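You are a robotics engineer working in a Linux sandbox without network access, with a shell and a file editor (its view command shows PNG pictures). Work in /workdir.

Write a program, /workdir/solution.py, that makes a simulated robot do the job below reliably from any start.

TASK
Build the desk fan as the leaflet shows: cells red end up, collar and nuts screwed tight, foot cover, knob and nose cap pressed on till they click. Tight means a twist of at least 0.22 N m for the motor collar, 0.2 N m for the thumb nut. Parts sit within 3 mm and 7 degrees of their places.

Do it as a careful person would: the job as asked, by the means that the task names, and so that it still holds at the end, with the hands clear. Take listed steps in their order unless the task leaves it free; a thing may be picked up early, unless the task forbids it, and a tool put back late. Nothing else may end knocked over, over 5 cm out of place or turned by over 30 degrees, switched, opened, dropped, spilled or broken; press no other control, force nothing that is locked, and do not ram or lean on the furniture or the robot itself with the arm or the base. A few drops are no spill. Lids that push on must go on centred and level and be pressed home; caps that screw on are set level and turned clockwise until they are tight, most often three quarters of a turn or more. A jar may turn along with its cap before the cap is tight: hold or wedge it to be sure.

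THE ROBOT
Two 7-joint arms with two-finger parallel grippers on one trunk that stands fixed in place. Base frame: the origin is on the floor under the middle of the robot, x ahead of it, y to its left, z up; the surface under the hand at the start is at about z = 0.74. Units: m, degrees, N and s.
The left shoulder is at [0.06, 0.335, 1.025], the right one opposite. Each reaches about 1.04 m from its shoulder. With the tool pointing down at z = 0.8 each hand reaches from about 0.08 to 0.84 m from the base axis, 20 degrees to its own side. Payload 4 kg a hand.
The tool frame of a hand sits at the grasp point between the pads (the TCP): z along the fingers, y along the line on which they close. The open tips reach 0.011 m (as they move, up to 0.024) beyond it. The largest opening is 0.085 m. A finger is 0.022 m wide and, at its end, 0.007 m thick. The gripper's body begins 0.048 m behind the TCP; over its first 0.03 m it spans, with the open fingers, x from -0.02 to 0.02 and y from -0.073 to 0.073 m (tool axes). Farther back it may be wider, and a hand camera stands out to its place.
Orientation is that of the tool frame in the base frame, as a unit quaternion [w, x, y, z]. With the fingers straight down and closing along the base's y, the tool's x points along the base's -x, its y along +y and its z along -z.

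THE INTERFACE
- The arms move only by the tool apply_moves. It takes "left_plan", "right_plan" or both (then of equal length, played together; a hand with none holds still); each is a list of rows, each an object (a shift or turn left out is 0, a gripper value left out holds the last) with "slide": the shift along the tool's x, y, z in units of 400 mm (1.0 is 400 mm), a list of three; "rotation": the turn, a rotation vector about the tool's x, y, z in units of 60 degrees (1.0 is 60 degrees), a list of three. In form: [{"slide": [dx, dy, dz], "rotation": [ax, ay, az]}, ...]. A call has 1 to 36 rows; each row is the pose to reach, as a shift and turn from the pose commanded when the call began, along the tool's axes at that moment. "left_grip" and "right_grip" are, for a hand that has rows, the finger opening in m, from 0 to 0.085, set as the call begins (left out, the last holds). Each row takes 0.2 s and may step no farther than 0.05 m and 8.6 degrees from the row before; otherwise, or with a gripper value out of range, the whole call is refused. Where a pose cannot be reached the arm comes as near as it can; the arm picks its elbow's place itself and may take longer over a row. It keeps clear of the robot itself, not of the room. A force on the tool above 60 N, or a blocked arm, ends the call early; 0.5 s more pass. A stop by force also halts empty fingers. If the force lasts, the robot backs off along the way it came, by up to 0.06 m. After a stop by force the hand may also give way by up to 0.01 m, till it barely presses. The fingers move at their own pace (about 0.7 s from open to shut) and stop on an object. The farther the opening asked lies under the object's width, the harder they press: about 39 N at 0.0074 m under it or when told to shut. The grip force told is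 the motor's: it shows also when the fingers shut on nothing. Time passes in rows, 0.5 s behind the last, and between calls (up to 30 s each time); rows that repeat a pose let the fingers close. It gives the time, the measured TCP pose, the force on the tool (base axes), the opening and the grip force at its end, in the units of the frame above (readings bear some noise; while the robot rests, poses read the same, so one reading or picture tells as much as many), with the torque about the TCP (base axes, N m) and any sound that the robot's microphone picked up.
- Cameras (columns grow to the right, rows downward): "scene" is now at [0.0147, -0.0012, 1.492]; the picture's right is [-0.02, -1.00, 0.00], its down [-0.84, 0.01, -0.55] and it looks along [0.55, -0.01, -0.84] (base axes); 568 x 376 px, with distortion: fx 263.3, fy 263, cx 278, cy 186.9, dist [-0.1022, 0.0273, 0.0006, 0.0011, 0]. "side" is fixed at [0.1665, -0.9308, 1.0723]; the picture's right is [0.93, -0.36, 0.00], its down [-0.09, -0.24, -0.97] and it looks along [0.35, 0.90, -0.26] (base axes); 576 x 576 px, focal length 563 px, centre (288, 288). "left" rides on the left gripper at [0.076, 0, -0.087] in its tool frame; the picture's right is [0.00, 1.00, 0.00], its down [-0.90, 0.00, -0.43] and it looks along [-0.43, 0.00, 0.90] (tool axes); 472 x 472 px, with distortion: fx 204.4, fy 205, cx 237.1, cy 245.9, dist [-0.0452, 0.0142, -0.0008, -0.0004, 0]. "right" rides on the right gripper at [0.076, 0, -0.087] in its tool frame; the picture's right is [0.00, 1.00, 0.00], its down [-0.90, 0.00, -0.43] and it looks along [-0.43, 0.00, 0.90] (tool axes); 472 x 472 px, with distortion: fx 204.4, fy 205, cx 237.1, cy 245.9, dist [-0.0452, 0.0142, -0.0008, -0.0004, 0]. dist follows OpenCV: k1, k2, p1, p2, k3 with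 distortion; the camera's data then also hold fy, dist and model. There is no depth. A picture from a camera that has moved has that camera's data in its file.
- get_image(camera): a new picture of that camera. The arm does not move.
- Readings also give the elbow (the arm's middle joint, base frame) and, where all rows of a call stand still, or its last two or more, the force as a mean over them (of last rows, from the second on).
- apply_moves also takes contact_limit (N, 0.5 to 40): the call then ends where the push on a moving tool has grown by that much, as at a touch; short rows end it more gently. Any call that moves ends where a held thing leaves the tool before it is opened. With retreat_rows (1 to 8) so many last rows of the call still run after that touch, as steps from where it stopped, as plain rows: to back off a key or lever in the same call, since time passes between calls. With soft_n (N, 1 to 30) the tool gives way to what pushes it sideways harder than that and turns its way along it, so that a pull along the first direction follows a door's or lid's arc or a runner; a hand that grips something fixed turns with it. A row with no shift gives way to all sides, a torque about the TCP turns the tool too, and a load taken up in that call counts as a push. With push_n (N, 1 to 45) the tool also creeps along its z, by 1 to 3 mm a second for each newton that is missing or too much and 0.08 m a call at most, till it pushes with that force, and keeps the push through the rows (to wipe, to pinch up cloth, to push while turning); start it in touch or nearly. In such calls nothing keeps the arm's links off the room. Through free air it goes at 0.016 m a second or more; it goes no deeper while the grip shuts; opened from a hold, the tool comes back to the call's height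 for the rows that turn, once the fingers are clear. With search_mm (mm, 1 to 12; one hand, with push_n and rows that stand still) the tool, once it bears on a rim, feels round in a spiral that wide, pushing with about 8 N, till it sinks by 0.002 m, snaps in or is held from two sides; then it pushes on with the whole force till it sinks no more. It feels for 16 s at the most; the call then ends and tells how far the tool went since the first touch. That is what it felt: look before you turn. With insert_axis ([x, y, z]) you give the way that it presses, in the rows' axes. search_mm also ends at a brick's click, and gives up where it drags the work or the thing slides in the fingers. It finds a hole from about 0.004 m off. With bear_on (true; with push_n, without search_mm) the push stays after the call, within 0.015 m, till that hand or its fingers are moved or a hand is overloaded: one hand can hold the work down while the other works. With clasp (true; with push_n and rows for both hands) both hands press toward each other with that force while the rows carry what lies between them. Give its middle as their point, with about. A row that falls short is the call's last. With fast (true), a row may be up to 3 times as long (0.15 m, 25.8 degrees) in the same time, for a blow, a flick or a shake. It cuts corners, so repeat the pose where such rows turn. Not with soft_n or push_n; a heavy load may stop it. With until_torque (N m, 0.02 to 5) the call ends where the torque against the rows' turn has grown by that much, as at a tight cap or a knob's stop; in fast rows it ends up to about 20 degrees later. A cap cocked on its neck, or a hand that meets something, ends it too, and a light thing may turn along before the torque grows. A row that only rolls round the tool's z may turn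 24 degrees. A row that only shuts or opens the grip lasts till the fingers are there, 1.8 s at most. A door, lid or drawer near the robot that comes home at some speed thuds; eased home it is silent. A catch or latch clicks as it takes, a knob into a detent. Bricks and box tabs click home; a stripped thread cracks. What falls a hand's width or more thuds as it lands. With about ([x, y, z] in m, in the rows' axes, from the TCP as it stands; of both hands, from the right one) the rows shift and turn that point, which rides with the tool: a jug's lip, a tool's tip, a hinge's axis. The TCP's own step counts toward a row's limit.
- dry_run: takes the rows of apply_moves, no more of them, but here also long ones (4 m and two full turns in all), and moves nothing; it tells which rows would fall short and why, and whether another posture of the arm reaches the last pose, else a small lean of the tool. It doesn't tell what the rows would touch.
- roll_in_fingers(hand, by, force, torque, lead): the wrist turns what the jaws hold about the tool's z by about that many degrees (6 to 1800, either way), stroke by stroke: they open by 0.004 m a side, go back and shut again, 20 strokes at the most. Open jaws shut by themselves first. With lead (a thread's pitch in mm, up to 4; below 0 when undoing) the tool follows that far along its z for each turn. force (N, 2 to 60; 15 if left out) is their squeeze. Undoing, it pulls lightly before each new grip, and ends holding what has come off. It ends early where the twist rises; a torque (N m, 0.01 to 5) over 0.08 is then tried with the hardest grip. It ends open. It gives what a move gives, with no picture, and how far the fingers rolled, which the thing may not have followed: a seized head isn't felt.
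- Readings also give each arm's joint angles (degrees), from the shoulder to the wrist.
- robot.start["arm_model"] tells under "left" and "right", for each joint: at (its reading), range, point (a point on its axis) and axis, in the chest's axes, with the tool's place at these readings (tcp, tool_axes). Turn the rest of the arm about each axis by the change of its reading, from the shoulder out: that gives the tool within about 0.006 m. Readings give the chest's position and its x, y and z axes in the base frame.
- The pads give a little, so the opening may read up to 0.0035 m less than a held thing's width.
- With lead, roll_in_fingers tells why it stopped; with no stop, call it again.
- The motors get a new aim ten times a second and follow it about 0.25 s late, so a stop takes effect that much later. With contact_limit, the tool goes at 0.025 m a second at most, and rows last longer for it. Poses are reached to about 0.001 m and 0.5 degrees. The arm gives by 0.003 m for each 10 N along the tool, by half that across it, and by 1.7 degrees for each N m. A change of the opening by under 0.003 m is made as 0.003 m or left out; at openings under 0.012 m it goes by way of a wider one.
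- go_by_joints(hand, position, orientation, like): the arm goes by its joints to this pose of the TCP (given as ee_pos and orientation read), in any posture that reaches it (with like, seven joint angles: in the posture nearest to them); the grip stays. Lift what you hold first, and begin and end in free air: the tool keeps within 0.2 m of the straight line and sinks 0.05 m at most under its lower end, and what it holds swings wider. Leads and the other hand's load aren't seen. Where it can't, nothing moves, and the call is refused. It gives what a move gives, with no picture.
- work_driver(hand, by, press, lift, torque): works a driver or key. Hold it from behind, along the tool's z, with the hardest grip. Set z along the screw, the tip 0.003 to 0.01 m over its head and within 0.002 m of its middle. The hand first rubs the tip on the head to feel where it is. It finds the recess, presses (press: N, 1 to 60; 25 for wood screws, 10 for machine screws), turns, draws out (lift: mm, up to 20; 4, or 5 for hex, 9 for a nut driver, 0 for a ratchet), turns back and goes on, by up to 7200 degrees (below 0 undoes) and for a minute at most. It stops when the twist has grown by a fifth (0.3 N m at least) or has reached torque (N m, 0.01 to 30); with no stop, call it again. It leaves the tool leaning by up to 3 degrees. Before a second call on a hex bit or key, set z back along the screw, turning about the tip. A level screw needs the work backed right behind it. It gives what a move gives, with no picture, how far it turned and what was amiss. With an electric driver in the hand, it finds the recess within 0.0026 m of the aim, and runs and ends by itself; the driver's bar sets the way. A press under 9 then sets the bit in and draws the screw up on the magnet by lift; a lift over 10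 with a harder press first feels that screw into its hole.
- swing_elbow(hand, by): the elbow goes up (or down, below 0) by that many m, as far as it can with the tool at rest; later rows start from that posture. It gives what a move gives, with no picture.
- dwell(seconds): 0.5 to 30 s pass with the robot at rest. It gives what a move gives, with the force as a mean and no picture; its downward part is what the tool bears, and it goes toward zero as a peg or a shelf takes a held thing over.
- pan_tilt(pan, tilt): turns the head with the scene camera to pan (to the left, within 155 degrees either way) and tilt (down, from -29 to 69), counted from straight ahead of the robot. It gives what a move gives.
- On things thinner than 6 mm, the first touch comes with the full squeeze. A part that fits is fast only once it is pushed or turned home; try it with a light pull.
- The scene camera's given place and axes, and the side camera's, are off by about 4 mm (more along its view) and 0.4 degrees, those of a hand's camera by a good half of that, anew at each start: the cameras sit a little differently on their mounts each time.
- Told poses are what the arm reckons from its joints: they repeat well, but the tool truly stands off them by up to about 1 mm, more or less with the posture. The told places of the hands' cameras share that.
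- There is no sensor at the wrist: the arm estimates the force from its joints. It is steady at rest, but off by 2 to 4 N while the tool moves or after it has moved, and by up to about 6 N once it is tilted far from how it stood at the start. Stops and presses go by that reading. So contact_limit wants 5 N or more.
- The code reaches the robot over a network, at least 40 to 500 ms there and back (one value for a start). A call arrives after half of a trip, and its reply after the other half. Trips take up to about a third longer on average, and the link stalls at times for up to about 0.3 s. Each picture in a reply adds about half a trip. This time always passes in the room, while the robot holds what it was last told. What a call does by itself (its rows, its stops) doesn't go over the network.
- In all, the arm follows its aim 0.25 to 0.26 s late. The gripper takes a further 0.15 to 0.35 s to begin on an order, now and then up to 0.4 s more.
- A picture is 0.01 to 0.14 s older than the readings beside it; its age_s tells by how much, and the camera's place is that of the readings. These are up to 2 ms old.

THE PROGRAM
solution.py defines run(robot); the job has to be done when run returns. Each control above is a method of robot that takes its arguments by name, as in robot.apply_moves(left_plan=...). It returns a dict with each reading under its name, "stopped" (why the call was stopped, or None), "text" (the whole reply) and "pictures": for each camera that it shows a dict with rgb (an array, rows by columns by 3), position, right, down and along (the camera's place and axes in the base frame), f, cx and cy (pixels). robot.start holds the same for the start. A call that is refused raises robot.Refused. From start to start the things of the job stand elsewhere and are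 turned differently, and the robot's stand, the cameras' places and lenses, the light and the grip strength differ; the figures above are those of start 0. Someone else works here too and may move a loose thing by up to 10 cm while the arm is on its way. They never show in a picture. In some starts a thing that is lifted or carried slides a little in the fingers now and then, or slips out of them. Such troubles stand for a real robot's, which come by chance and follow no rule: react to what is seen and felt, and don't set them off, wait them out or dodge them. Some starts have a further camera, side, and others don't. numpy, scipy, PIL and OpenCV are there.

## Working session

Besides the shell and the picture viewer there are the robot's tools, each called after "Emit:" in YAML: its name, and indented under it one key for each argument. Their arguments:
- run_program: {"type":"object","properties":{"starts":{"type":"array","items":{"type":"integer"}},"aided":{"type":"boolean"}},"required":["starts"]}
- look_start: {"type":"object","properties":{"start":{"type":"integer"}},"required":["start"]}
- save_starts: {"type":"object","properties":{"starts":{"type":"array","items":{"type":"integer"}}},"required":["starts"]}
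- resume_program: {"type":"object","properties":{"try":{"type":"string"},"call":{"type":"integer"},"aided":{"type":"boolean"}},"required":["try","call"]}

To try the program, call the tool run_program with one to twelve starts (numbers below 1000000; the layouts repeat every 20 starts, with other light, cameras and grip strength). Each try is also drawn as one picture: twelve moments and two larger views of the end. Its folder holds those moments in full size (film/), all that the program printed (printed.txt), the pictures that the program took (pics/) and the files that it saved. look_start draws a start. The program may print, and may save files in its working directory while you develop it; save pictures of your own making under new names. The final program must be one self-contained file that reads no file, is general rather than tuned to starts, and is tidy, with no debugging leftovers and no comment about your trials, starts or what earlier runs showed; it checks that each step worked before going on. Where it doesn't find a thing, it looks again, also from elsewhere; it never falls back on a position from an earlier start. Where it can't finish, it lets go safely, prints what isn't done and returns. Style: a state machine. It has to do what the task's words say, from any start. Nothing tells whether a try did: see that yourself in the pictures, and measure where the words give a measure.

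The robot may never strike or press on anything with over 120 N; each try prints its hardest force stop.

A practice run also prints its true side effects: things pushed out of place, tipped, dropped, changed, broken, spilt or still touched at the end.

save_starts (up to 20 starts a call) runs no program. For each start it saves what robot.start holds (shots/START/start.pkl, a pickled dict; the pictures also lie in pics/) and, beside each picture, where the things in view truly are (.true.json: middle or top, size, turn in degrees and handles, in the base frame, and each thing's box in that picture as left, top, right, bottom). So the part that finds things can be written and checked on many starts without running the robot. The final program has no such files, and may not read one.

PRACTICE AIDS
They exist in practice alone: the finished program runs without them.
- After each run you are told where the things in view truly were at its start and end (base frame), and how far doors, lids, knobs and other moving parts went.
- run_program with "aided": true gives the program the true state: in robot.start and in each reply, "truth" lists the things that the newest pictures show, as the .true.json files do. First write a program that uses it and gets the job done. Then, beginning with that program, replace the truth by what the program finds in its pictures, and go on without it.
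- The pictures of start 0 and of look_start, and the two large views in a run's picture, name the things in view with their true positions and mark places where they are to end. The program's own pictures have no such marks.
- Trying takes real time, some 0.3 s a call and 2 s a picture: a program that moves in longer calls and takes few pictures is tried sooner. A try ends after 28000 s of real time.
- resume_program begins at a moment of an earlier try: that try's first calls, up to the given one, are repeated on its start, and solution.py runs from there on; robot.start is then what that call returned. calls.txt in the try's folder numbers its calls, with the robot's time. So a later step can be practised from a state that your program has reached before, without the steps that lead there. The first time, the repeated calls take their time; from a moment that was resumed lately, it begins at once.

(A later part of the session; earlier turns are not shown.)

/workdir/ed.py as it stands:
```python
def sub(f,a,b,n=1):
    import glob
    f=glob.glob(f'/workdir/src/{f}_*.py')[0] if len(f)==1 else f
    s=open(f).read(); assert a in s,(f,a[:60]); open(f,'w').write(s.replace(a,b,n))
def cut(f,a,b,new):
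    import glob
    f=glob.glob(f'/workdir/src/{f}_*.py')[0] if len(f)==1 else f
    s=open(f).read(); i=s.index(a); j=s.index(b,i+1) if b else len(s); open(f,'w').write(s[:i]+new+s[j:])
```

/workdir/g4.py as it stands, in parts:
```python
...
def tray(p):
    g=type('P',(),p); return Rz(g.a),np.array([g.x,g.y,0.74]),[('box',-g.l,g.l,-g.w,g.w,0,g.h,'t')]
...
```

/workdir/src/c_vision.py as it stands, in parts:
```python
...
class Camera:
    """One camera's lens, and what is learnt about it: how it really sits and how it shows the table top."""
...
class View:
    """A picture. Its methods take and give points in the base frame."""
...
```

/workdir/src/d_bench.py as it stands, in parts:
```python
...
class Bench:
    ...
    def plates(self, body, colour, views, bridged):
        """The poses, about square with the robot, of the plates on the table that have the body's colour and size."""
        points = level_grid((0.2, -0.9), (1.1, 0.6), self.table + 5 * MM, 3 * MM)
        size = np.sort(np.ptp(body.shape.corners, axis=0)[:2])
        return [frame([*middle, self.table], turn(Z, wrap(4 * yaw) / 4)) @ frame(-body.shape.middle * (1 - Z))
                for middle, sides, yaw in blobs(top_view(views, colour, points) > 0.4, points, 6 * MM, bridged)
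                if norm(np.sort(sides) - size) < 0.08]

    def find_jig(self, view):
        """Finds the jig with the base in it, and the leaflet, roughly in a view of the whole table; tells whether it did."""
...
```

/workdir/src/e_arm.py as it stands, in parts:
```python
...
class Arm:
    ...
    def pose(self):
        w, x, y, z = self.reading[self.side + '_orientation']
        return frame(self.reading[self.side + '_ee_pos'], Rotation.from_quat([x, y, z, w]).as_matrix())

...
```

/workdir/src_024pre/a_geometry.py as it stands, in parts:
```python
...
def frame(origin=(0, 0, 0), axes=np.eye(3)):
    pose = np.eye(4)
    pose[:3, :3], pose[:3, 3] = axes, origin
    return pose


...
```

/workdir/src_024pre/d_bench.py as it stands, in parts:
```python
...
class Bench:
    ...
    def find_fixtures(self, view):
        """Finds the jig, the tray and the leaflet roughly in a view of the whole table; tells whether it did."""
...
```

```bash
cd /workdir; cat src/d_bench.py; cat t6.py
```

```text
# ---------------------------------------------------------------- the bench as far as it is known

TABLE_HEIGHT = 0.74
FIXED = 1e-4
LYING_FLAT = (4, 4, 0.3, 0.2, 0.2, 5)     # the freedom of a fit: mm and degrees
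IN_JIG = (1.5, 1.5, 0.5, FIXED, FIXED, 0.5)
LEANING = (4, 4, 4, 8, 8, 8)
LEAST_MERIT, GOOD_MERIT = 0.22, 0.42
LEAST_SUPPORT, GOOD_SUPPORT = 0.45, 0.66
NEARBY = 0.13
PLACED = 3 * MM
ASTRAY, ASKEW = 5 * MM, 12                # a part that seems farther off than this has missed its seat


@dataclass(eq=False)
class Part(Body):
    """pose is None while the part is lost or in a hand."""
    kind: Kind = None
    seat: int = None                # the seat that it is in
    last_seen: np.ndarray = None
    disturbed: bool = False         # it may lie any way up
    fast: bool = False              # it has clicked, or has been felt to be tight
    tries: int = 0
    rests: tuple = ()               # the poses that it has lain in

    def place(self, pose):
        self.pose = pose
        if pose is not None:
            self.last_seen = self.middle


@dataclass
class Sighting:
    pose: np.ndarray
    freedom: tuple
    colour: float       # the share of its pixels that have the right colour
    edges: float        # the share of its edge points that have an edge under them
    count: int          # how many edge points show
    hole: float
    adrift: float       # how far it floats over all else or is sunk into the floor

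    @property
    def merit(self):
        doubt = (0.85 if self.freedom == LEANING else 1) / (1 + (self.adrift / (6 * MM)) ** 4)
        return self.colour * self.edges * doubt * (1 + 0.15 * self.hole)


class Bench:
    def __init__(self):
        self.base, self.jig, self.tray = Body(BASE), Body(JIG), Body(TRAY)
        self.fixtures = []
        self.parts = [Part(kind.shape, kind=kind) for kind in LEAFLET_ORDER for _ in kind.seats]
        self.table = TABLE_HEIGHT
        self.outline = None     # of all that stood on the table at the start

    def bodies(self, *without):
        return [body for body in (self.base, self.jig, self.tray, *self.fixtures, *self.parts)
                if body.pose is not None and body not in without]

    def assembly(self):
        return [self.base, *[part for part in self.parts if part.seat is not None]]

    def seat(self, kind, number):
        return self.base.pose @ frame(kind.seats[number])

    def free_seats(self, kind):
        taken = [part.seat for part in self.parts if part.kind is kind]
        return [number for number in range(len(kind.seats)) if number not in taken]

    def seat_under(self, part):
        """The seat that the part has entered, and how far it is from home."""
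        for number in self.free_seats(part.kind):
            seat = nearest_likeness(part.kind, self.seat(part.kind, number), part.pose)
            offset = part.middle - apply(seat, part.shape.middle)
            if norm(offset[:2]) < ASTRAY and -ASTRAY < offset[2] < max(part.kind.catch + PLACED, part.kind.entry - 2 * MM) \
                    and angle(seat[:3, 2], part.pose[:3, 2]) < ASKEW and not twisted(part.kind, part.pose, seat):
                return number, offset[2]
        return None, None

    def cloud(self, *without):
        return np.vstack([apply(body.pose, body.shape.cloud) for body in self.bodies(*without)])

    def skyline(self, *without):
        return Skyline(self.cloud(*without), self.floor)

    def floor(self, points):
        """The height of the table or the tray under the points."""
        if self.tray.pose is None:
            return np.full(np.shape(points)[:-1], self.table)
        return self.table + TRAY_FLOOR * np.all(abs(apply(inverse(self.tray.pose), points)[..., :2]) < TRAY_HALF, axis=-1)

    def ground(self, low, high, gap, *without):
        """A grid of points on whatever is uppermost."""
        points = level_grid(low, high, self.table, gap)
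        tops = np.full(points.shape[:2], 0.0)
        cloud = self.cloud(*without)
        cells = np.round((cloud[:, :2] - low) / gap).astype(int)
        inside = np.all((cells >= 0) & (cells < tops.shape[::-1]), axis=1)
        np.maximum.at(tops, (cells[inside, 1], cells[inside, 0]), cloud[inside, 2])
        points[..., 2] = np.maximum(self.floor(points), cv2.morphologyEx(tops, cv2.MORPH_CLOSE, np.ones((3, 3))))
        return points

    def free_spots(self, part, radius, near):
        """A few spots of level floor with room for the part, each with a cost."""
        points = level_grid(self.outline.min(axis=0), self.outline.max(axis=0), 0, 0.01).reshape(-1, 3)
        points[:, 2] = self.floor(points)
        inside = np.array([cv2.pointPolygonTest(self.outline, tuple(point[:2]), True) for point in points])
        room = cKDTree(self.cloud(part)[:, :2]).query(points[:, :2])[0] - radius
        for other in set(self.bodies(part)) & set(self.parts):
            room[norm((points - other.middle)[:, :2]) < 0.7 * other.shape.radius] = 0
        costs = 6 * norm((points - near)[:, :2]) + 25 * np.maximum(0, 0.04 - room)
        costs[(inside < 0.03) | (room < 8 * MM)] = np.inf
        spots = []
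        while len(spots) < 6 and costs.min() < np.inf:
            spots.append((points[costs.argmin()], costs.min()))
            costs[norm(points - spots[-1][0]) < 0.05] = np.inf
        return spots

    def plates(self, body, colour, views, bridged):
        """The poses, about square with the robot, of the plates on the table that have the body's colour and size."""
        points = level_grid((0.2, -0.9), (1.1, 0.6), self.table + 5 * MM, 3 * MM)
        size = np.sort(np.ptp(body.shape.corners, axis=0)[:2])
        return [frame([*middle, self.table], turn(Z, wrap(4 * yaw) / 4)) @ frame(-body.shape.middle * (1 - Z))
                for middle, sides, yaw in blobs(top_view(views, colour, points) > 0.4, points, 6 * MM, bridged)
                if norm(np.sort(sides) - size) < 0.08]

    def find_jig(self, view):
        """Finds the jig with the base in it, and the leaflet, roughly in a view of the whole table; tells whether it did."""
        view.learn_table(np.array([0.58, -0.05, self.table]))
        for pose in self.plates(self.jig, 'red', [view], 0.03):
            under_fan = level_grid(pose[:2, 3] - 0.05, pose[:2, 3] + 0.05, self.table + 0.01, 3 * MM)
            if np.mean(top_view([view], 'teal', under_fan) > 0.5) > 0.15:
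                self.jig.pose, self.base.pose = pose, pose.copy()
                self.fixtures = [Body(LEAFLET, find_leaflet(view, pose[:3, 3]))]
                return True
        return False

    def find_tray(self, views):
        for pose in self.plates(self.tray, 'tray', views, 0.01)[:1]:
            guesses = [Body(TRAY_OUTLINE, shifted(pose, shift)) for shift in level_shifts(5 * MM, 1)]
            self.tray.pose = best_fit(guesses, views, [self.base], (8, 8, FIXED, FIXED, FIXED, 3), reaches=(8, 6, 4, 3))[1].pose
        return self.tray.pose is not None

    def move_base(self, motion):
        for body in self.assembly():
            body.pose = motion @ body.pose

    def fit_base(self, views, held):
        """Follows the base as it shifts in the jig, if enough of it shows."""
        others = [held, *[body for body in self.bodies() if body not in self.assembly()]]
        moved = fit(self.assembly(), views, others, IN_JIG, (3, 2, 2, 1.5))
        if edge_support([Body(body.shape, moved @ body.pose) for body in self.assembly()], views, others)[0] > 0.3:
            self.move_base(moved)

    def fit_mount(self, camera, views):
        """Fits the jig, the empty base and the camera's mount together; tells whether they agree.

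        Their edges come in pairs, which a fit can mistake for one another, so it may take many goes.
        """
        best = 0,
        for shift in level_shifts(7 * MM, 3):
            camera.mount_error, jig = np.eye(4), shifted(self.jig.pose, shift)
            jig = fit([Body(JIG, jig)], views, [Body(BASE, jig)], (8, 8, 0.1, FIXED, FIXED, 3),
                      (12, 10, 8, 6, 5, 4, 3, 2, 2), camera=camera) @ jig
            base = fit([Body(BASE, jig)], views, [Body(JIG, jig)], (1.5, 1.5, 0.1, FIXED, FIXED, 0.5),
                       (4, 3, 3, 2, 2, 1.5, 1.5), camera=camera) @ jig
            support = edge_support([Body(BASE, base)], views, [Body(JIG, jig)])[0]
            best = max(best, (support, jig, base, camera.mount_error), key=lambda go: go[0])
            if support > GOOD_SUPPORT:
                break
        if best[0] > LEAST_SUPPORT:
            _, self.jig.pose, self.base.pose, camera.mount_error = best
        return best[0] > LEAST_SUPPORT

    def sighting(self, part, pose, views, freedom=None, patches=None):
        """How well the views bear out the part in this pose, or in the one that its edges are fitted to."""
        others = self.bodies(part)
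        if freedom:
            guesses = [Body(part.shape, pose @ frame(axes=turn(Z, yaw))) for yaw in part.kind.yaws[::2]]
            pose = best_fit(guesses, views, others, freedom, reaches=(5, 4, 3, 2, 2, 1.5))[1].pose
        body = Body(part.shape, pose)
        patches = patches or [Patch(view, part.shape, body.middle, 1.3 * part.shape.radius, others) for view in views]
        cloud = apply(pose, part.shape.cloud)
        adrift = (cloud[:, 2] - self.floor(cloud)).min()
        if adrift > 2 * MM:
            adrift = min(adrift, cKDTree(cloud).query(self.cloud(part), distance_upper_bound=0.03)[0].min())
        return Sighting(pose, freedom, colour_match(patches, pose), *edge_support([body], views, others),
                        hole_shows(views, part.kind, pose) if part.kind.hole else 0, adrift)

    def identify(self, part, mark, point, views, upright=False):
        """The best sighting of the part, any way up, with that mark over this point of the ground."""
        kind, shape, others = part.kind, part.shape, self.bodies(part)
        mark = mark.corners.mean(axis=0)
        reach = norm(shape.corners - mark).max()
        patches = [Patch(view, shape, point + 0.4 * reach * Z, 1.15 * reach + 0.006, others) for view in views]
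        trials = [(up, LYING_FLAT) for up in faces(kind)[:1 if upright else None]]
        if not upright and norm(self.cloud(part)[:, :2] - point[:2]).min() < reach:
            trials += [(up, LEANING) for up in faces(kind) + slants(kind)]
        found = []
        for up, freedom in trials:
            poses = []
            for yaw in np.arange(0, (kind.symmetry or 1) if abs(up[2]) == 1 else 360, min(15, 0.6 / shape.radius)):
                axes = turn(Z, yaw) @ swing(up, Z)
                poses.append(frame(point - axes @ mark * (1, 1, 0) - (shape.corners @ axes[2]).min() * Z, axes))
            best = max(poses, key=lambda pose: colour_match(patches, pose))
            if colour_match(patches, best) < 0.2:
                continue
            best = climb(patches, best, shape, freedom)
            if colour_match(patches, best) < 0.4:
                continue
            found.append(self.sighting(part, best, views, freedom, patches))
            if abs(up[2]) < 0.1 and not kind.reversible:
                found.append(self.sighting(part, end_for_end(kind, found[-1].pose), views, freedom, patches))
        return max(found, key=lambda sighting: sighting.merit, default=None)

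    def clues(self, part, mark, views, low, high):
        """Points of the ground between low and high over which an unexplained blob may be that mark."""
        size = np.sort(np.ptp(mark.corners, axis=0))
        hollow = getattr(mark, 'bore', 0) > 0.5 * size[2] / 2
        ground = self.ground(low, high, 2 * MM, part)
        found = []
        for height in {mark.corners[:, 2].mean(), min(np.ptp(part.shape.corners, axis=0)) / 2}:
            share = top_view(views, mark.colour, ground + height * Z, self.bodies(part))
            for least in (0.55, 0.25):
                for middle, sides, _ in blobs(share > least, ground, 0 if hollow else min(0.5 * size[0], 0.012)):
                    if 0.4 * size[1] < max(sides) + 2 * MM < 2.6 * part.shape.radius \
                            and all(norm(point[:2] - middle) > 0.5 * size[1] for point in found):
                        column, row = np.round((middle - low) / (2 * MM)).astype(int)
                        heights = ground[max(0, row - 2):row + 3, max(0, column - 2):column + 3, 2]
                        found.append(np.append(middle, np.median(heights)))
        return found

    def search(self, part, views, low, high, upright=False):
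        """All sightings of the part in the views, the best first."""
        found = [self.identify(part, mark, point, views, upright)
                 for mark in part.shape.marks for point in self.clues(part, mark, views, low, high)]
        found = sorted(filter(None, found), key=lambda sighting: -sighting.merit)
        middles = [apply(sighting.pose, part.shape.middle) for sighting in found]
        return [sighting for n, sighting in enumerate(found) if sighting.merit > LEAST_MERIT
                and all(norm(middles[n] - better) > part.shape.radius for better in middles[:n])]

    def take_stock(self, kind, views, low, high):
        """Finds the parts of a kind as they were laid out, and the holders that cells stand in."""
        missing = [part for part in self.parts if part.kind is kind and part.pose is None]
        sample = Part(CELL_IN_HOLDER if kind is CELL else kind.shape, kind=kind)
        found = self.search(sample, views, low, high, upright=kind is not COVER) if missing else []
        for part, sighting in zip(missing, found):
            part.place(sighting.pose)
            if kind is CELL:
                self.fixtures.append(Body(CELL_HOLDER, sighting.pose))

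    def locate(self, part, views):
        """Fits the part to the views where it was, or else looks for it round there; tells whether they show it."""
        found = []
        if part.pose is not None:
            freedom = LYING_FLAT if self.lies_flat(part) else LEANING
            found = [self.sighting(part, part.pose, views, freedom)]
            if found[0].hole < 0:
                found.append(self.sighting(part, end_for_end(part.kind, found[0].pose), views, freedom))
        any_way_up = part.disturbed or not found or found[0].hole < 0
        if any_way_up or found[0].merit < GOOD_MERIT:
            low, high = part.last_seen[:2] - NEARBY, part.last_seen[:2] + NEARBY
            found += self.search(part, views, low, high, upright=not any_way_up and part.pose[2, 2] > 0.99)
        best = max(found, default=None,
                   key=lambda sighting: sighting.merit - norm(apply(sighting.pose, part.shape.middle) - part.last_seen) * 2)
        part.place(best.pose if best and best.merit > LEAST_MERIT else None)
        return part.pose is not None

    def still_there(self, part, view, earlier):
        """Whether a new view shows the part where the earlier ones did; it is fitted to them all."""
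        if self.sighting(part, part.pose, [view]).colour < 0.4:
            return False
        freedom = LYING_FLAT if self.lies_flat(part) else LEANING
        alone = self.sighting(part, part.pose, [view], freedom)
        if norm(apply(alone.pose, part.shape.middle) - part.middle) > 3 * MM:
            return False
        part.place(self.sighting(part, part.pose, [view, *earlier], freedom).pose)
        return True

    def lies_flat(self, part):
        return abs(part.pose[2, :3]).max() > np.cos(np.radians(1.5))

    def check_neighbours(self, part, views):
        """Finds again those loose parts round the part that the views no longer show in their places."""
        for other in self.parts:
            if other is not part and other.seat is None and other.pose is not None \
                    and norm(other.middle - part.last_seen) < NEARBY + other.shape.radius:
                sighting = self.sighting(other, other.pose, views)
                if sighting.count > 40 and sighting.colour < 0.3 and not self.locate(other, views):
                    other.disturbed = True


def find_leaflet(view, jig):
    """The leaflet's pose, from the line behind the jig along which the table gives way to paper; None if there is none."""
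    best, gap, table = (0.25, None), 4 * MM, view.camera.table_tone[2]
    least_tone = min(table + 0.35, (table + view.tones[..., 2].max()) / 2)
    for yaw in range(-30, 31, 2):
        pose = frame(jig, turn(Z, yaw))
        points = apply(pose, level_grid((0.08, -0.4), (0.3, 0.4), 0, gap))
        paper = view.sample(view.tones[..., 2].copy(), points) > least_tone
        paper = cv2.blur(np.float32(paper & (view.sample(view.share('teal'), points) < 0.5)), (3, round(LEAFLET_WIDTH / gap)))
        step = paper[:, 4:] - paper[:, :-4]
        row, column = np.unravel_index(step.argmax(), step.shape)
        if step.max() > best[0]:
            best = step.max(), frame(points[row, column + 2], pose[:3, :3] @ turn(Y, LEAFLET_LEAN))
    return best[1]


def end_for_end(kind, pose):
    return pose @ turned(np.eye(4), turn(X, 180), kind.shape.middle)


def twisted(kind, pose, seat):
    """Whether the part is turned so far about its axis that it must have missed its pocket or its studs."""
    yaw = turn_of(seat[:3, :3].T @ pose[:3, :3])[2]
    return kind.symmetry > 0 and abs(np.radians(yaw)) * norm(kind.shape.corners[:, :2]).max() > ASTRAY


def likenesses(kind, pose):
    """The poses in which the part looks the same as in this one."""
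    level = np.cross(Z, pose[:3, 2])
    if not kind.symmetry and norm(level) > 0.05:
        pose = frame(pose[:3, 3], swing(pose[:3, 1], unit(level) * np.sign(level @ pose[:3, 1] + 1e-9)) @ pose[:3, :3])
    ways = [pose, end_for_end(kind, pose)][:1 + kind.reversible]
    return [way @ frame(axes=turn(Z, a)) for way in ways for a in range(0, 360, kind.symmetry or 15)]


def nearest_likeness(kind, pose, other):
    return min(likenesses(kind, pose), key=lambda likeness: norm((likeness - other)[:3, :3].ravel()))


def alike(kind, pose, other):
    return norm(apply(pose, kind.shape.middle) - apply(other, kind.shape.middle)) < 0.04 \
        and norm(turn_of(nearest_likeness(kind, pose, other)[:3, :3].T @ other[:3, :3])) < 25


def faces(kind):
    """The part's own directions that can point up when it lies flat."""
    ups = [Z] if kind.reversible else [Z, -Z]
    return ups + ([X, Y] if kind.symmetry == 180 else [X] if kind.shape.radius < 0.05 else [])


def slants(kind):
    """Those that may point up when it leans on something."""
    angles = (25, 60, 120, 155) if kind.shape.radius < 0.05 else (20,)
    return [turn(axis, a) @ Z for a in angles for axis in ((X, Y) if kind.symmetry == 180 else (Y,))]
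# offline planner chains from truth layouts
exec(open('lib.py').read())
import builtins
from multiprocessing import Pool
R0=Run('017_start2')
NAMES={'motor':'desk fan motor','cell':'blue cell','rotor':'white fan rotor','drum':'fan drum','bush':'orange bush'}
def layout(s):
    f=f'shots/{s}/pics/000_scene.png'; p=dev.loadcam(f); job=Job(FakeRobot(R0)); b=job.bench; b.find_fixtures(View(Camera(p),p))
    T={}
    for g in glob.glob(f'shots/{s}/pics/*.true.json'):
        d=json.load(open(g)); d=d if isinstance(d,list) else d.get('things',d)
        for t in d: T[(t['name'],tuple(np.round(t['centre'],2)))]=t
    for part in b.parts:
        k=[k for k in T if k[0]==NAMES.get(part.kind.name,part.kind.name)]
        if not k: continue
        t=T.pop(k[0]); c=np.array(t['centre']); ax=turn(Z,t['yaw']+(90 if part.kind in(COVER,SWITCH) else 0))
        if part.kind is COVER: ax=turn(Z,t['yaw']+90)@turn(Y,90)
        pose=frame(c-ax@part.shape.middle,ax); cl=apply(pose,part.shape.cloud); part.place(raised(pose,(b.floor(cl)-cl[:,2]).max()))
        if part.kind is CELL: b.fixtures.append(Body(CELL_HOLDER,part.pose))
    for part in b.parts:
        if part.pose is None: part.place(b.tray.pose@frame((-.1,-.1+.065*(b.parts.index(part)%4),TRAY_FLOOR)))
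    b.outline=cv2.convexHull(b.cloud(*b.fixtures)[:, :2].astype(np.float32))[:, 0]
    return job
def advance(job,index):
    b=job.bench
    for p in b.parts[:index]: p.seat=b.free_seats(p.kind)[0]; p.place(b.seat(p.kind,p.seat))
    job.part=b.parts[index]
def chain(job,most=7):
    part=job.part; out=[]; t=time.time()
    for k in range(most):
        part.tries+=1; r=job.make_plan()
        if r.__name__!='pick': return False,out+['none'],time.time()-t
        p=job.plan; up=p.goal.pose[2,:3]
        out.append(f"{p.arm.side[0]}{'S' if p.seat is not None else 'XYZ'[abs(up).argmax()]}{angle((p.start.pose@p.hold)[:3,2],-Z):.0f}/{angle((p.goal.pose@p.hold)[:3,2],-Z):.0f}")
        if p.seat is not None: return True,out,time.time()-t
        part.place(p.goal.pose)
    return False,out,time.time()-t
def print(*a): pass
def shove(job,part,rng,most=0.1,spin=0):
    b=job.bench; cloud=cKDTree(b.cloud(part)[:,:2])
    for _ in range(100):
        pose=shifted(turned(part.pose,turn(Z,rng.uniform(-spin,spin)),part.middle),rng.uniform(0.04,most)*heading(rng.uniform(0,360)))
        if cloud.query(apply(pose,part.shape.cloud)[:,:2])[0].min()>0.004: part.place(pose); return
def one(a):
    s,seed=a; job=layout(s); advance(job,5); rng=np.random.default_rng(seed*100+s)
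    if seed: shove(job,job.part,rng,spin=180)
    at=f'{job.part.middle[:2]} {bearing(job.part.pose[:3,1]):.0f}'
    ok,out,t=chain(job); return f"{s} {seed} {at} {'ok' if ok else 'FAIL'} {' '.join(out)} {t:.0f}s"
if __name__=='__main__':
    with Pool(2) as P:
        for r in P.imap(one,[(s,seed) for seed in map(int,sys.argv[1:]) for s in range(20)]): builtins.print(r,flush=True)
```

```bash
cd /workdir; sed -n 30,60p lib.py; python - <<'E'
exec(open('ed.py').read())
sub('/workdir/t6.py',"b.find_fixtures(View(Camera(p),p))","v=View(Camera(p),p); b.find_jig(v); b.tray.pose=(b.plates(b.tray,'tray',[v],0.03) or [frame((b.jig.pose[0,3],b.jig.pose[1,3]-.3,.74))])[0]")
E
time python t6.py 0 2>&1 | tail -25
```

```text
        n,side,tool,w=[v for v in s.V if v[0]==n][0]
        k=[v[0] for v in s.V if v[1]==side].index(n); fs=sorted(glob.glob(f'{s.d}/pics/*_{side}.png'),key=lambda f:int(f.split('/')[-1].split('_')[0])); fs=fs[len(fs)-sum(v[1]==side for v in s.V):]
        v=View(s.cams[side],dev.loadcam(fs[k]),Body(hand_shape(w),tool)); v.n=n; return v
    def views(s,lo,hi): return [s.view(v[0]) for v in s.V if lo<=v[0]<=hi]
    def bench(s,n=None):
        st=s.end if n is None else [x[2] for x in s.S if x[1]>=n][0]; b=Bench(); s.st=st
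        b.base.pose,b.jig.pose,b.tray.pose,b.outline=st['base'],st['jig'],st['tray'],st['outline']
        b.fixtures=[Body(CELL_HOLDER if i else LEAFLET,p) for i,p in enumerate(st['fixtures'])]
        for p,x in zip(b.parts,st['parts']): p.pose,p.seat,p.last_seen,p.disturbed,p.tries=x
        b.part=b.parts[st['part']] if st['part'] is not None else None
        b.held=Body(b.part.shape,st['tool']@st['load']) if st['load'] is not None else None
        return b
def ss(x): return f'{pp(x.pose)} c{x.colour:.2f} e{x.edges:.2f} n{x.count} h{x.hole} m{x.merit:.2f}'
def crop(v,bodies,at,r,size=300,others=None,raw=False):
    u=v.project(at)[0]; h=r*204/norm(at-v.eye); k=max(1,round(size/2/h)); im=draw(v,[] if raw else bodies,k,others)
    im=cv2.getRectSubPix(im,(int(2*h*k),)*2,tuple((u+.5)*k-.5)); im=cv2.resize(im,(size,size),interpolation=cv2.INTER_LINEAR); cv2.putText(im,str(getattr(v,'n','')),(3,15),0,0.5,(255,255,0),1); return im
class FakeRobot:
    def __init__(s,run):
        s.start={'pictures':{k:dev.loadcam(glob.glob(f'{run.d}/pics/*_{k}.png')[0]) for k in('left','right')}}
        for k in('left','right'): s.start[k+'_orientation']=[0,0,1,0]; s.start[k+'_ee_pos']=[.4,0,1]; s.start[k+'_grip_width']=.085
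    class Refused(Exception): pass
0 0 [0.63 0.32] 138 ok lX0/0 rY45/45 lS53/37 6s
1 0 [0.77 0.33] 34 ok lY30/60 lZ30/60 lS8/8 3s
2 0 [0.56 0.27] 87 ok lY45/45 rS53/37 3s
3 0 [0.68 0.35] 12 ok rY45/45 lZ30/60 lS0/0 3s
4 0 [0.77 0.3 ] -70 ok lY45/45 lZ30/60 lS8/8 5s
5 0 [0.66 0.34] 33 FAIL lX0/0 lX0/0 lX0/0 lX0/0 lX0/0 lX0/0 lX0/0 24s
6 0 [0.77 0.28] -91 ok lX0/0 lX0/0 rY53/37 lY0/0 rS53/37 14s
7 0 [0.76 0.25] -168 ok rY37/53 rS53/37 2s
8 0 [0.72 0.26] 170 ok lX0/0 rY45/45 lS53/37 5s
9 0 [0.71 0.18] 132 ok lY30/60 rS53/37 3s
10 0 [0.9  0.25] 8 ok lY37/53 lS45/45 2s
11 0 [0.88 0.37] 48 ok lY37/53 lS45/45 2s
12 0 [0.67 0.16] 26 ok lY30/60 lZ30/60 lS0/0 4s
13 0 [0.74 0.18] 180 ok rY45/45 rZ60/30 lS8/8 5s
14 0 [0.88 0.23] -154 ok lY37/53 lS45/45 2s
15 0 [0.75 0.35] -119 ok lX15/15 lX15/15 lY30/60 lZ30/60 lS0/0 11s
16 0 [0.74 0.16] 18 ok lX0/0 rY45/45 rS53/37 6s
17 0 [0.75 0.35] 105 ok lY45/45 rS60/30 4s
18 0 [0.62 0.2 ] 67 ok lY45/45 rS53/37 4s
19 0 [0.77 0.29] 55 ok lY37/53 lZ37/53 lS8/8 4s
real	1m4.716s
user	2m6.826s
sys	0m0.406s
```

```bash
cd /workdir; cat src/b_shapes.py
```

```text
# ---------------------------------------------------------------- the things on the bench

CORNERS = [(-59.7, 59.7), (59.7, 59.7), (59.7, -59.7), (-59.7, -59.7)]
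FOOT_X = -105
LUG_YAWS = tuple(range(-12, 13, 2))

# The base's and the jig's origin is on the table under the fan's axis.
BASE = Shape(
    Tube((5, 17), 75, 71, 'teal', 'ti'), Tube((5, 25), 18.75, 14.5, 'teal', 'ti'), Tube((5, 10), 26, 0, 'teal'),
    Box((-125, -85), (-58, 58), (5, 17), 'teal', 't'), Box((-85, -73), (-25, 25), (5, 17), 'teal'),
    Box((FOOT_X - 13.6, FOOT_X + 13.6), (-15.6, 15.6), (17, 29), 'teal', 't'),
    *[Tube((17, 31), 16, 9.5, 'teal', 't', at=(FOOT_X, y)) for y in (-36, 36)],
    *[Tube((5, 17), 9.5, 0, 'teal', 't', at=at) for at in CORNERS],
    *[Tube((17, 97), 2.5, at=at) for at in CORNERS],
    open_solids=[Tube((8, 10), 71, 26)])
JIG = Shape(
    Box((-140, 92), (-95, 95), (0, 5), 'red', 't'),
    Box((-138, -126), (-45, 45), (5, 16), 'red'), Box((76, 90), (-19, 19), (5, 16), 'red'),
    *[Box(x, (side * y[0], side * y[1]), (5, 16), 'red')
      for x, y in (((-120, -90), (59, 71)), ((-19, 19), (76, 90))) for side in (-1, 1)])
TRAY_FLOOR = 4 * MM
TRAY_HALF = np.array([149, 145]) * MM
TRAY = Shape(*[Box((side * 146, side * 149), (-145, 145), (0, 10), 'tray') for side in (-1, 1)],
             *[Box((-149, 149), (side * 142, side * 145), (0, 10), 'tray') for side in (-1, 1)])
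TRAY_OUTLINE = Shape(Box((-149, 149), (-145, 145), (0, 9), 'tray', 't'))
LEAFLET_WIDTH, LEAFLET_LEAN = 0.42, 25
LEAFLET = Shape(Box((0, 3), (-220, 220), (0, 300), 'white'))
CELL_HOLDER = Shape(Tube((0, 18), 12, 9.5))


@dataclass
class Grip:
    """A way to take a part: the pads close across width at centre and reach depth beyond it, if they can."""
    centre: tuple
    width: float
    depth: tuple            # the least and the best
    across: tuple = None    # the closing direction; any across the part's axis if None
    fits: bool = True       # whether the part may go into its seat in this grip

    def __post_init__(self):
        self.centre, self.width, self.depth = np.array(self.centre) * MM, self.width * MM, np.array(self.depth) * MM


@dataclass
class Hole:
    """A hole along a part's axis that shows at one end alone, and so tells its ends apart."""
    end: int                # 0 for the underside, 1 for the top
    radius: float
    contrast: float = 0.08  # by which it is darker than the face round it, at least
    least_slope: float = 0  # seen straighter than this, it shows through the open end as well


@dataclass(eq=False)
class Kind:
    """A part's origin is the middle of its underside, its z is up when it is in its seat."""
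    name: str
    shape: Shape
    grips: list
    seats: list         # in the base's frame
    entry: float        # this far above the seat the part meets the seat's rim or pin
    joint: str = 'slide'
    symmetry: int = 0   # the part looks alike after a turn of so many degrees; 0 for any turn
    reversible: bool = False
    catch: float = 0    # this far above the seat its thread or its catch begins
    pitch: float = 0
    hole: Hole = None
    yaws: tuple = (0,)  # a ring's edges fit after any turn, so these turns are tried to find its lugs

    def __post_init__(self):
        self.seats = np.array(self.seats) * MM
        self.entry, self.catch, self.pitch = self.entry * MM, self.catch * MM, self.pitch * MM


def lugs(height, colour, edges):
    return [Tube((0, height), 9, 3.15, colour, edges, at=at) for at in CORNERS]


MOTOR = Kind('motor', Shape(Tube((22, 26), 5, 0, 'brass', 'ts'), Tube((0, 22), 14, 0, 'steel', 'tsb'),
                            Tube((26, 56), 2.4, 0, 'steel', 's')),
             [Grip((0, 0, 18), 28, (1, 9))], [(0, 0, 10)], 15)
COLLAR = Kind('motor collar', Shape(Tube((11, 14), 24, 8.6, 'dark', 'tis'), Tube((0, 11), 24, 19.5, 'dark', 'sbu')),
              [Grip((0, 0, 8), 48, (0, 6))], [(0, 0, 20)], 6.5, 'screw', catch=5.5, pitch=1.8)
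SWITCH = Kind('speed switch', Shape(Box((-10, 10), (-12, 12), (0, 56), 'dark', 'tsb'), Tube((56, 80), 2.3, 0, None, 's')),
              [Grip((0, 0, 42), 20, (2, 12), X), Grip((0, 0, 42), 24, (2, 12), Y)], [(FOOT_X, 0, 18)], 11, symmetry=180)
CELL = Kind('cell', Shape(Tube((0, 64), 9, 0, 'blue', 'tsb'), Tube((64, 64.7), 7.5, 4, 'red', 't'),
                          Tube((64, 65), 4), Tube((63.5, 64.3), 9.1, 7.5), marks=2),
            [Grip((0, 0, 48), 18, (2, 12))], [(FOOT_X, 36, 18), (FOOT_X, -36, 18)], 13)
CELL_IN_HOLDER = Shape(*CELL.shape.solids, *CELL_HOLDER.solids, marks=2)
COVER = Kind('foot cover', Shape(Box((-20, 20), (-58, 58), (0, 69), 'white', 'tsb')),
             [Grip((0, 0, 57), 40, (2, 14), X)]
             + [Grip((0, 44, z), 40, (4, 14), X, False) for z in (14, 55)]
             + [Grip((x, 48, 34.5), 69, (4, 12), Z, False) for x in (-10, 10)],
             [(FOOT_X, 0, 18)], 80, 'click', catch=3, symmetry=180, hole=Hole(1, 3.5, 0.2, 15))
KNOB = Kind('speed knob', Shape(Tube((8, 13), 11, 0, 'teal', 'ts'), Tube((0, 8), 11, 2.6, 'teal', 'sbu')),
            [Grip((0, 0, 7), 22, (1, 5))], [(FOOT_X, 0, 88)], 10, 'click', catch=3, hole=Hole(0, 2.6))
ROTOR = Kind('rotor', Shape(Tube((0, 21), 14, 2.7, 'white', 'ti'), open_solids=[Tube((0, 13), 62, 14, 'white')]),
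             [Grip((0, 0, 18), 28, (0, 4))], [(0, 0, 36.5)], 29.5)
CAP = Kind('nose cap', Shape(Tube((0, 7.5), 12, 2.6, 'dark', 'sbu'), Tube((7.5, 10.5), 10.5, 0, 'dark'),
                             Tube((10.5, 13), 6.5, 0, 'dark')),
           [Grip((0, 0, 5), 24, (0, 4))], [(0, 0, 58)], 8, 'click', catch=2, hole=Hole(0, 2.6))
DRUM = Kind('drum', Shape(Tube((0, 56), 75, 70, 'teal', 'tib'), *lugs(56, 'teal', 'tis')),
            [Grip((*72.5 * heading(a)[:2], 46), 5, (2, 12), heading(a))
             for a in (0, -15, 15)],
            [(0, 0, 17.5)], 79.5, symmetry=90, reversible=True, yaws=LUG_YAWS)
GUARD = Kind('front guard', Shape(Tube((3, 14), 18, 0, 'teal', 't'), Tube((0, 3), 75, 70, 'white', 'ti'),
                                  *lugs(3, 'white', 'ti'), open_solids=[Tube((0, 3), 70)]),
             [Grip((0, 0, 9), 36, (0, 5))], [(0, 0, 73.7)], 23.5, symmetry=90, yaws=LUG_YAWS)
BUSH = Kind('bush', Shape(Tube((0, 7.2), 8, 2.9, 'orange', 'tsbiu')),
            [Grip((0, 0, 4), 16, (0, 3))], [(*at, 77) for at in CORNERS], 20, reversible=True)
NUT = Kind('thumb nut', Shape(Tube((0, 12), 12.5, 2.8, 'dark', 'tsbiu')),
           [Grip((0, 0, 8), 25, (0, 5))], [(*at, 85) for at in CORNERS], 12, 'screw',
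           reversible=True, catch=5.5, pitch=0.8)

LEAFLET_ORDER = [MOTOR, COLLAR, SWITCH, CELL, COVER, KNOB, ROTOR, CAP, DRUM, GUARD, BUSH, NUT]


# ---------------------------------------------------------------- the hand

PAD_HALF = 11 * MM
CAMERA = np.array([76, 0, -87]) * MM


def fingertip(opening):
    """How far the fingertips reach beyond the TCP: they swing on links as they close."""
    return 0.011 + (np.sqrt(0.0573 ** 2 - (opening / 2 - 0.0046) ** 2) - 0.043) * 0.915


def finger_spans(opening, tip):
    """The x, y and z spans of one finger's pad, back and links, in mm."""
    half, tip = opening / 2 / MM, tip / MM
    return [((-11, 11), (half, half + 7), (tip - 38, tip)),
            ((-11, 11), (half, half + 13.5), (tip - 45, tip - 7)),
            ((-19, 19), (half - 3, half + 34), (tip - 55, tip - 40)),
            ((-19, 19), (half - 8, min(76, half + 47)), (tip - 70, tip - 55))]


PALM = [((-20, 20), (-76, 76), (-100, -55)), ((-20, 20), (-25, 25), (-55, -47))]
WRIST = [((-56, 40), (-40, 40), (-200, -80)), ((40, 99), (-14, 14), (-120, -84)),
         ((33, 82), (-46, 46), (-167, -138)), ((-48, 48), (-48, 48), (-360, -200))]


def hand_shape(opening):
    """What of the hand shows in its camera's pictures."""
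    fingers = [Box(x, np.multiply(side, y), z) for x, y, z in finger_spans(opening, fingertip(opening)) for side in (-1, 1)]
    return Shape(*fingers, *[Box(*spans) for spans in PALM])


@functools.lru_cache(256)
def hand_boxes(width, opening, gap):
    """Boxes, as low and high corners, round the hand while it closes from opening to width."""
    fingers = np.array(finger_spans(opening, fingertip(width or opening))).transpose(0, 2, 1) * MM
    fingers += gap * np.array([Y - X, X + Y])
    fingers[:, 0, 1] -= gap + (opening - width) / 2 - 1.5 * MM * (width > 0)
    rest = np.array(PALM + WRIST).transpose(0, 2, 1) * MM + gap * np.array([-X - Y, X + Y])
    return np.concatenate([fingers, np.sort(fingers * (1, -1, 1), axis=1), rest])
```

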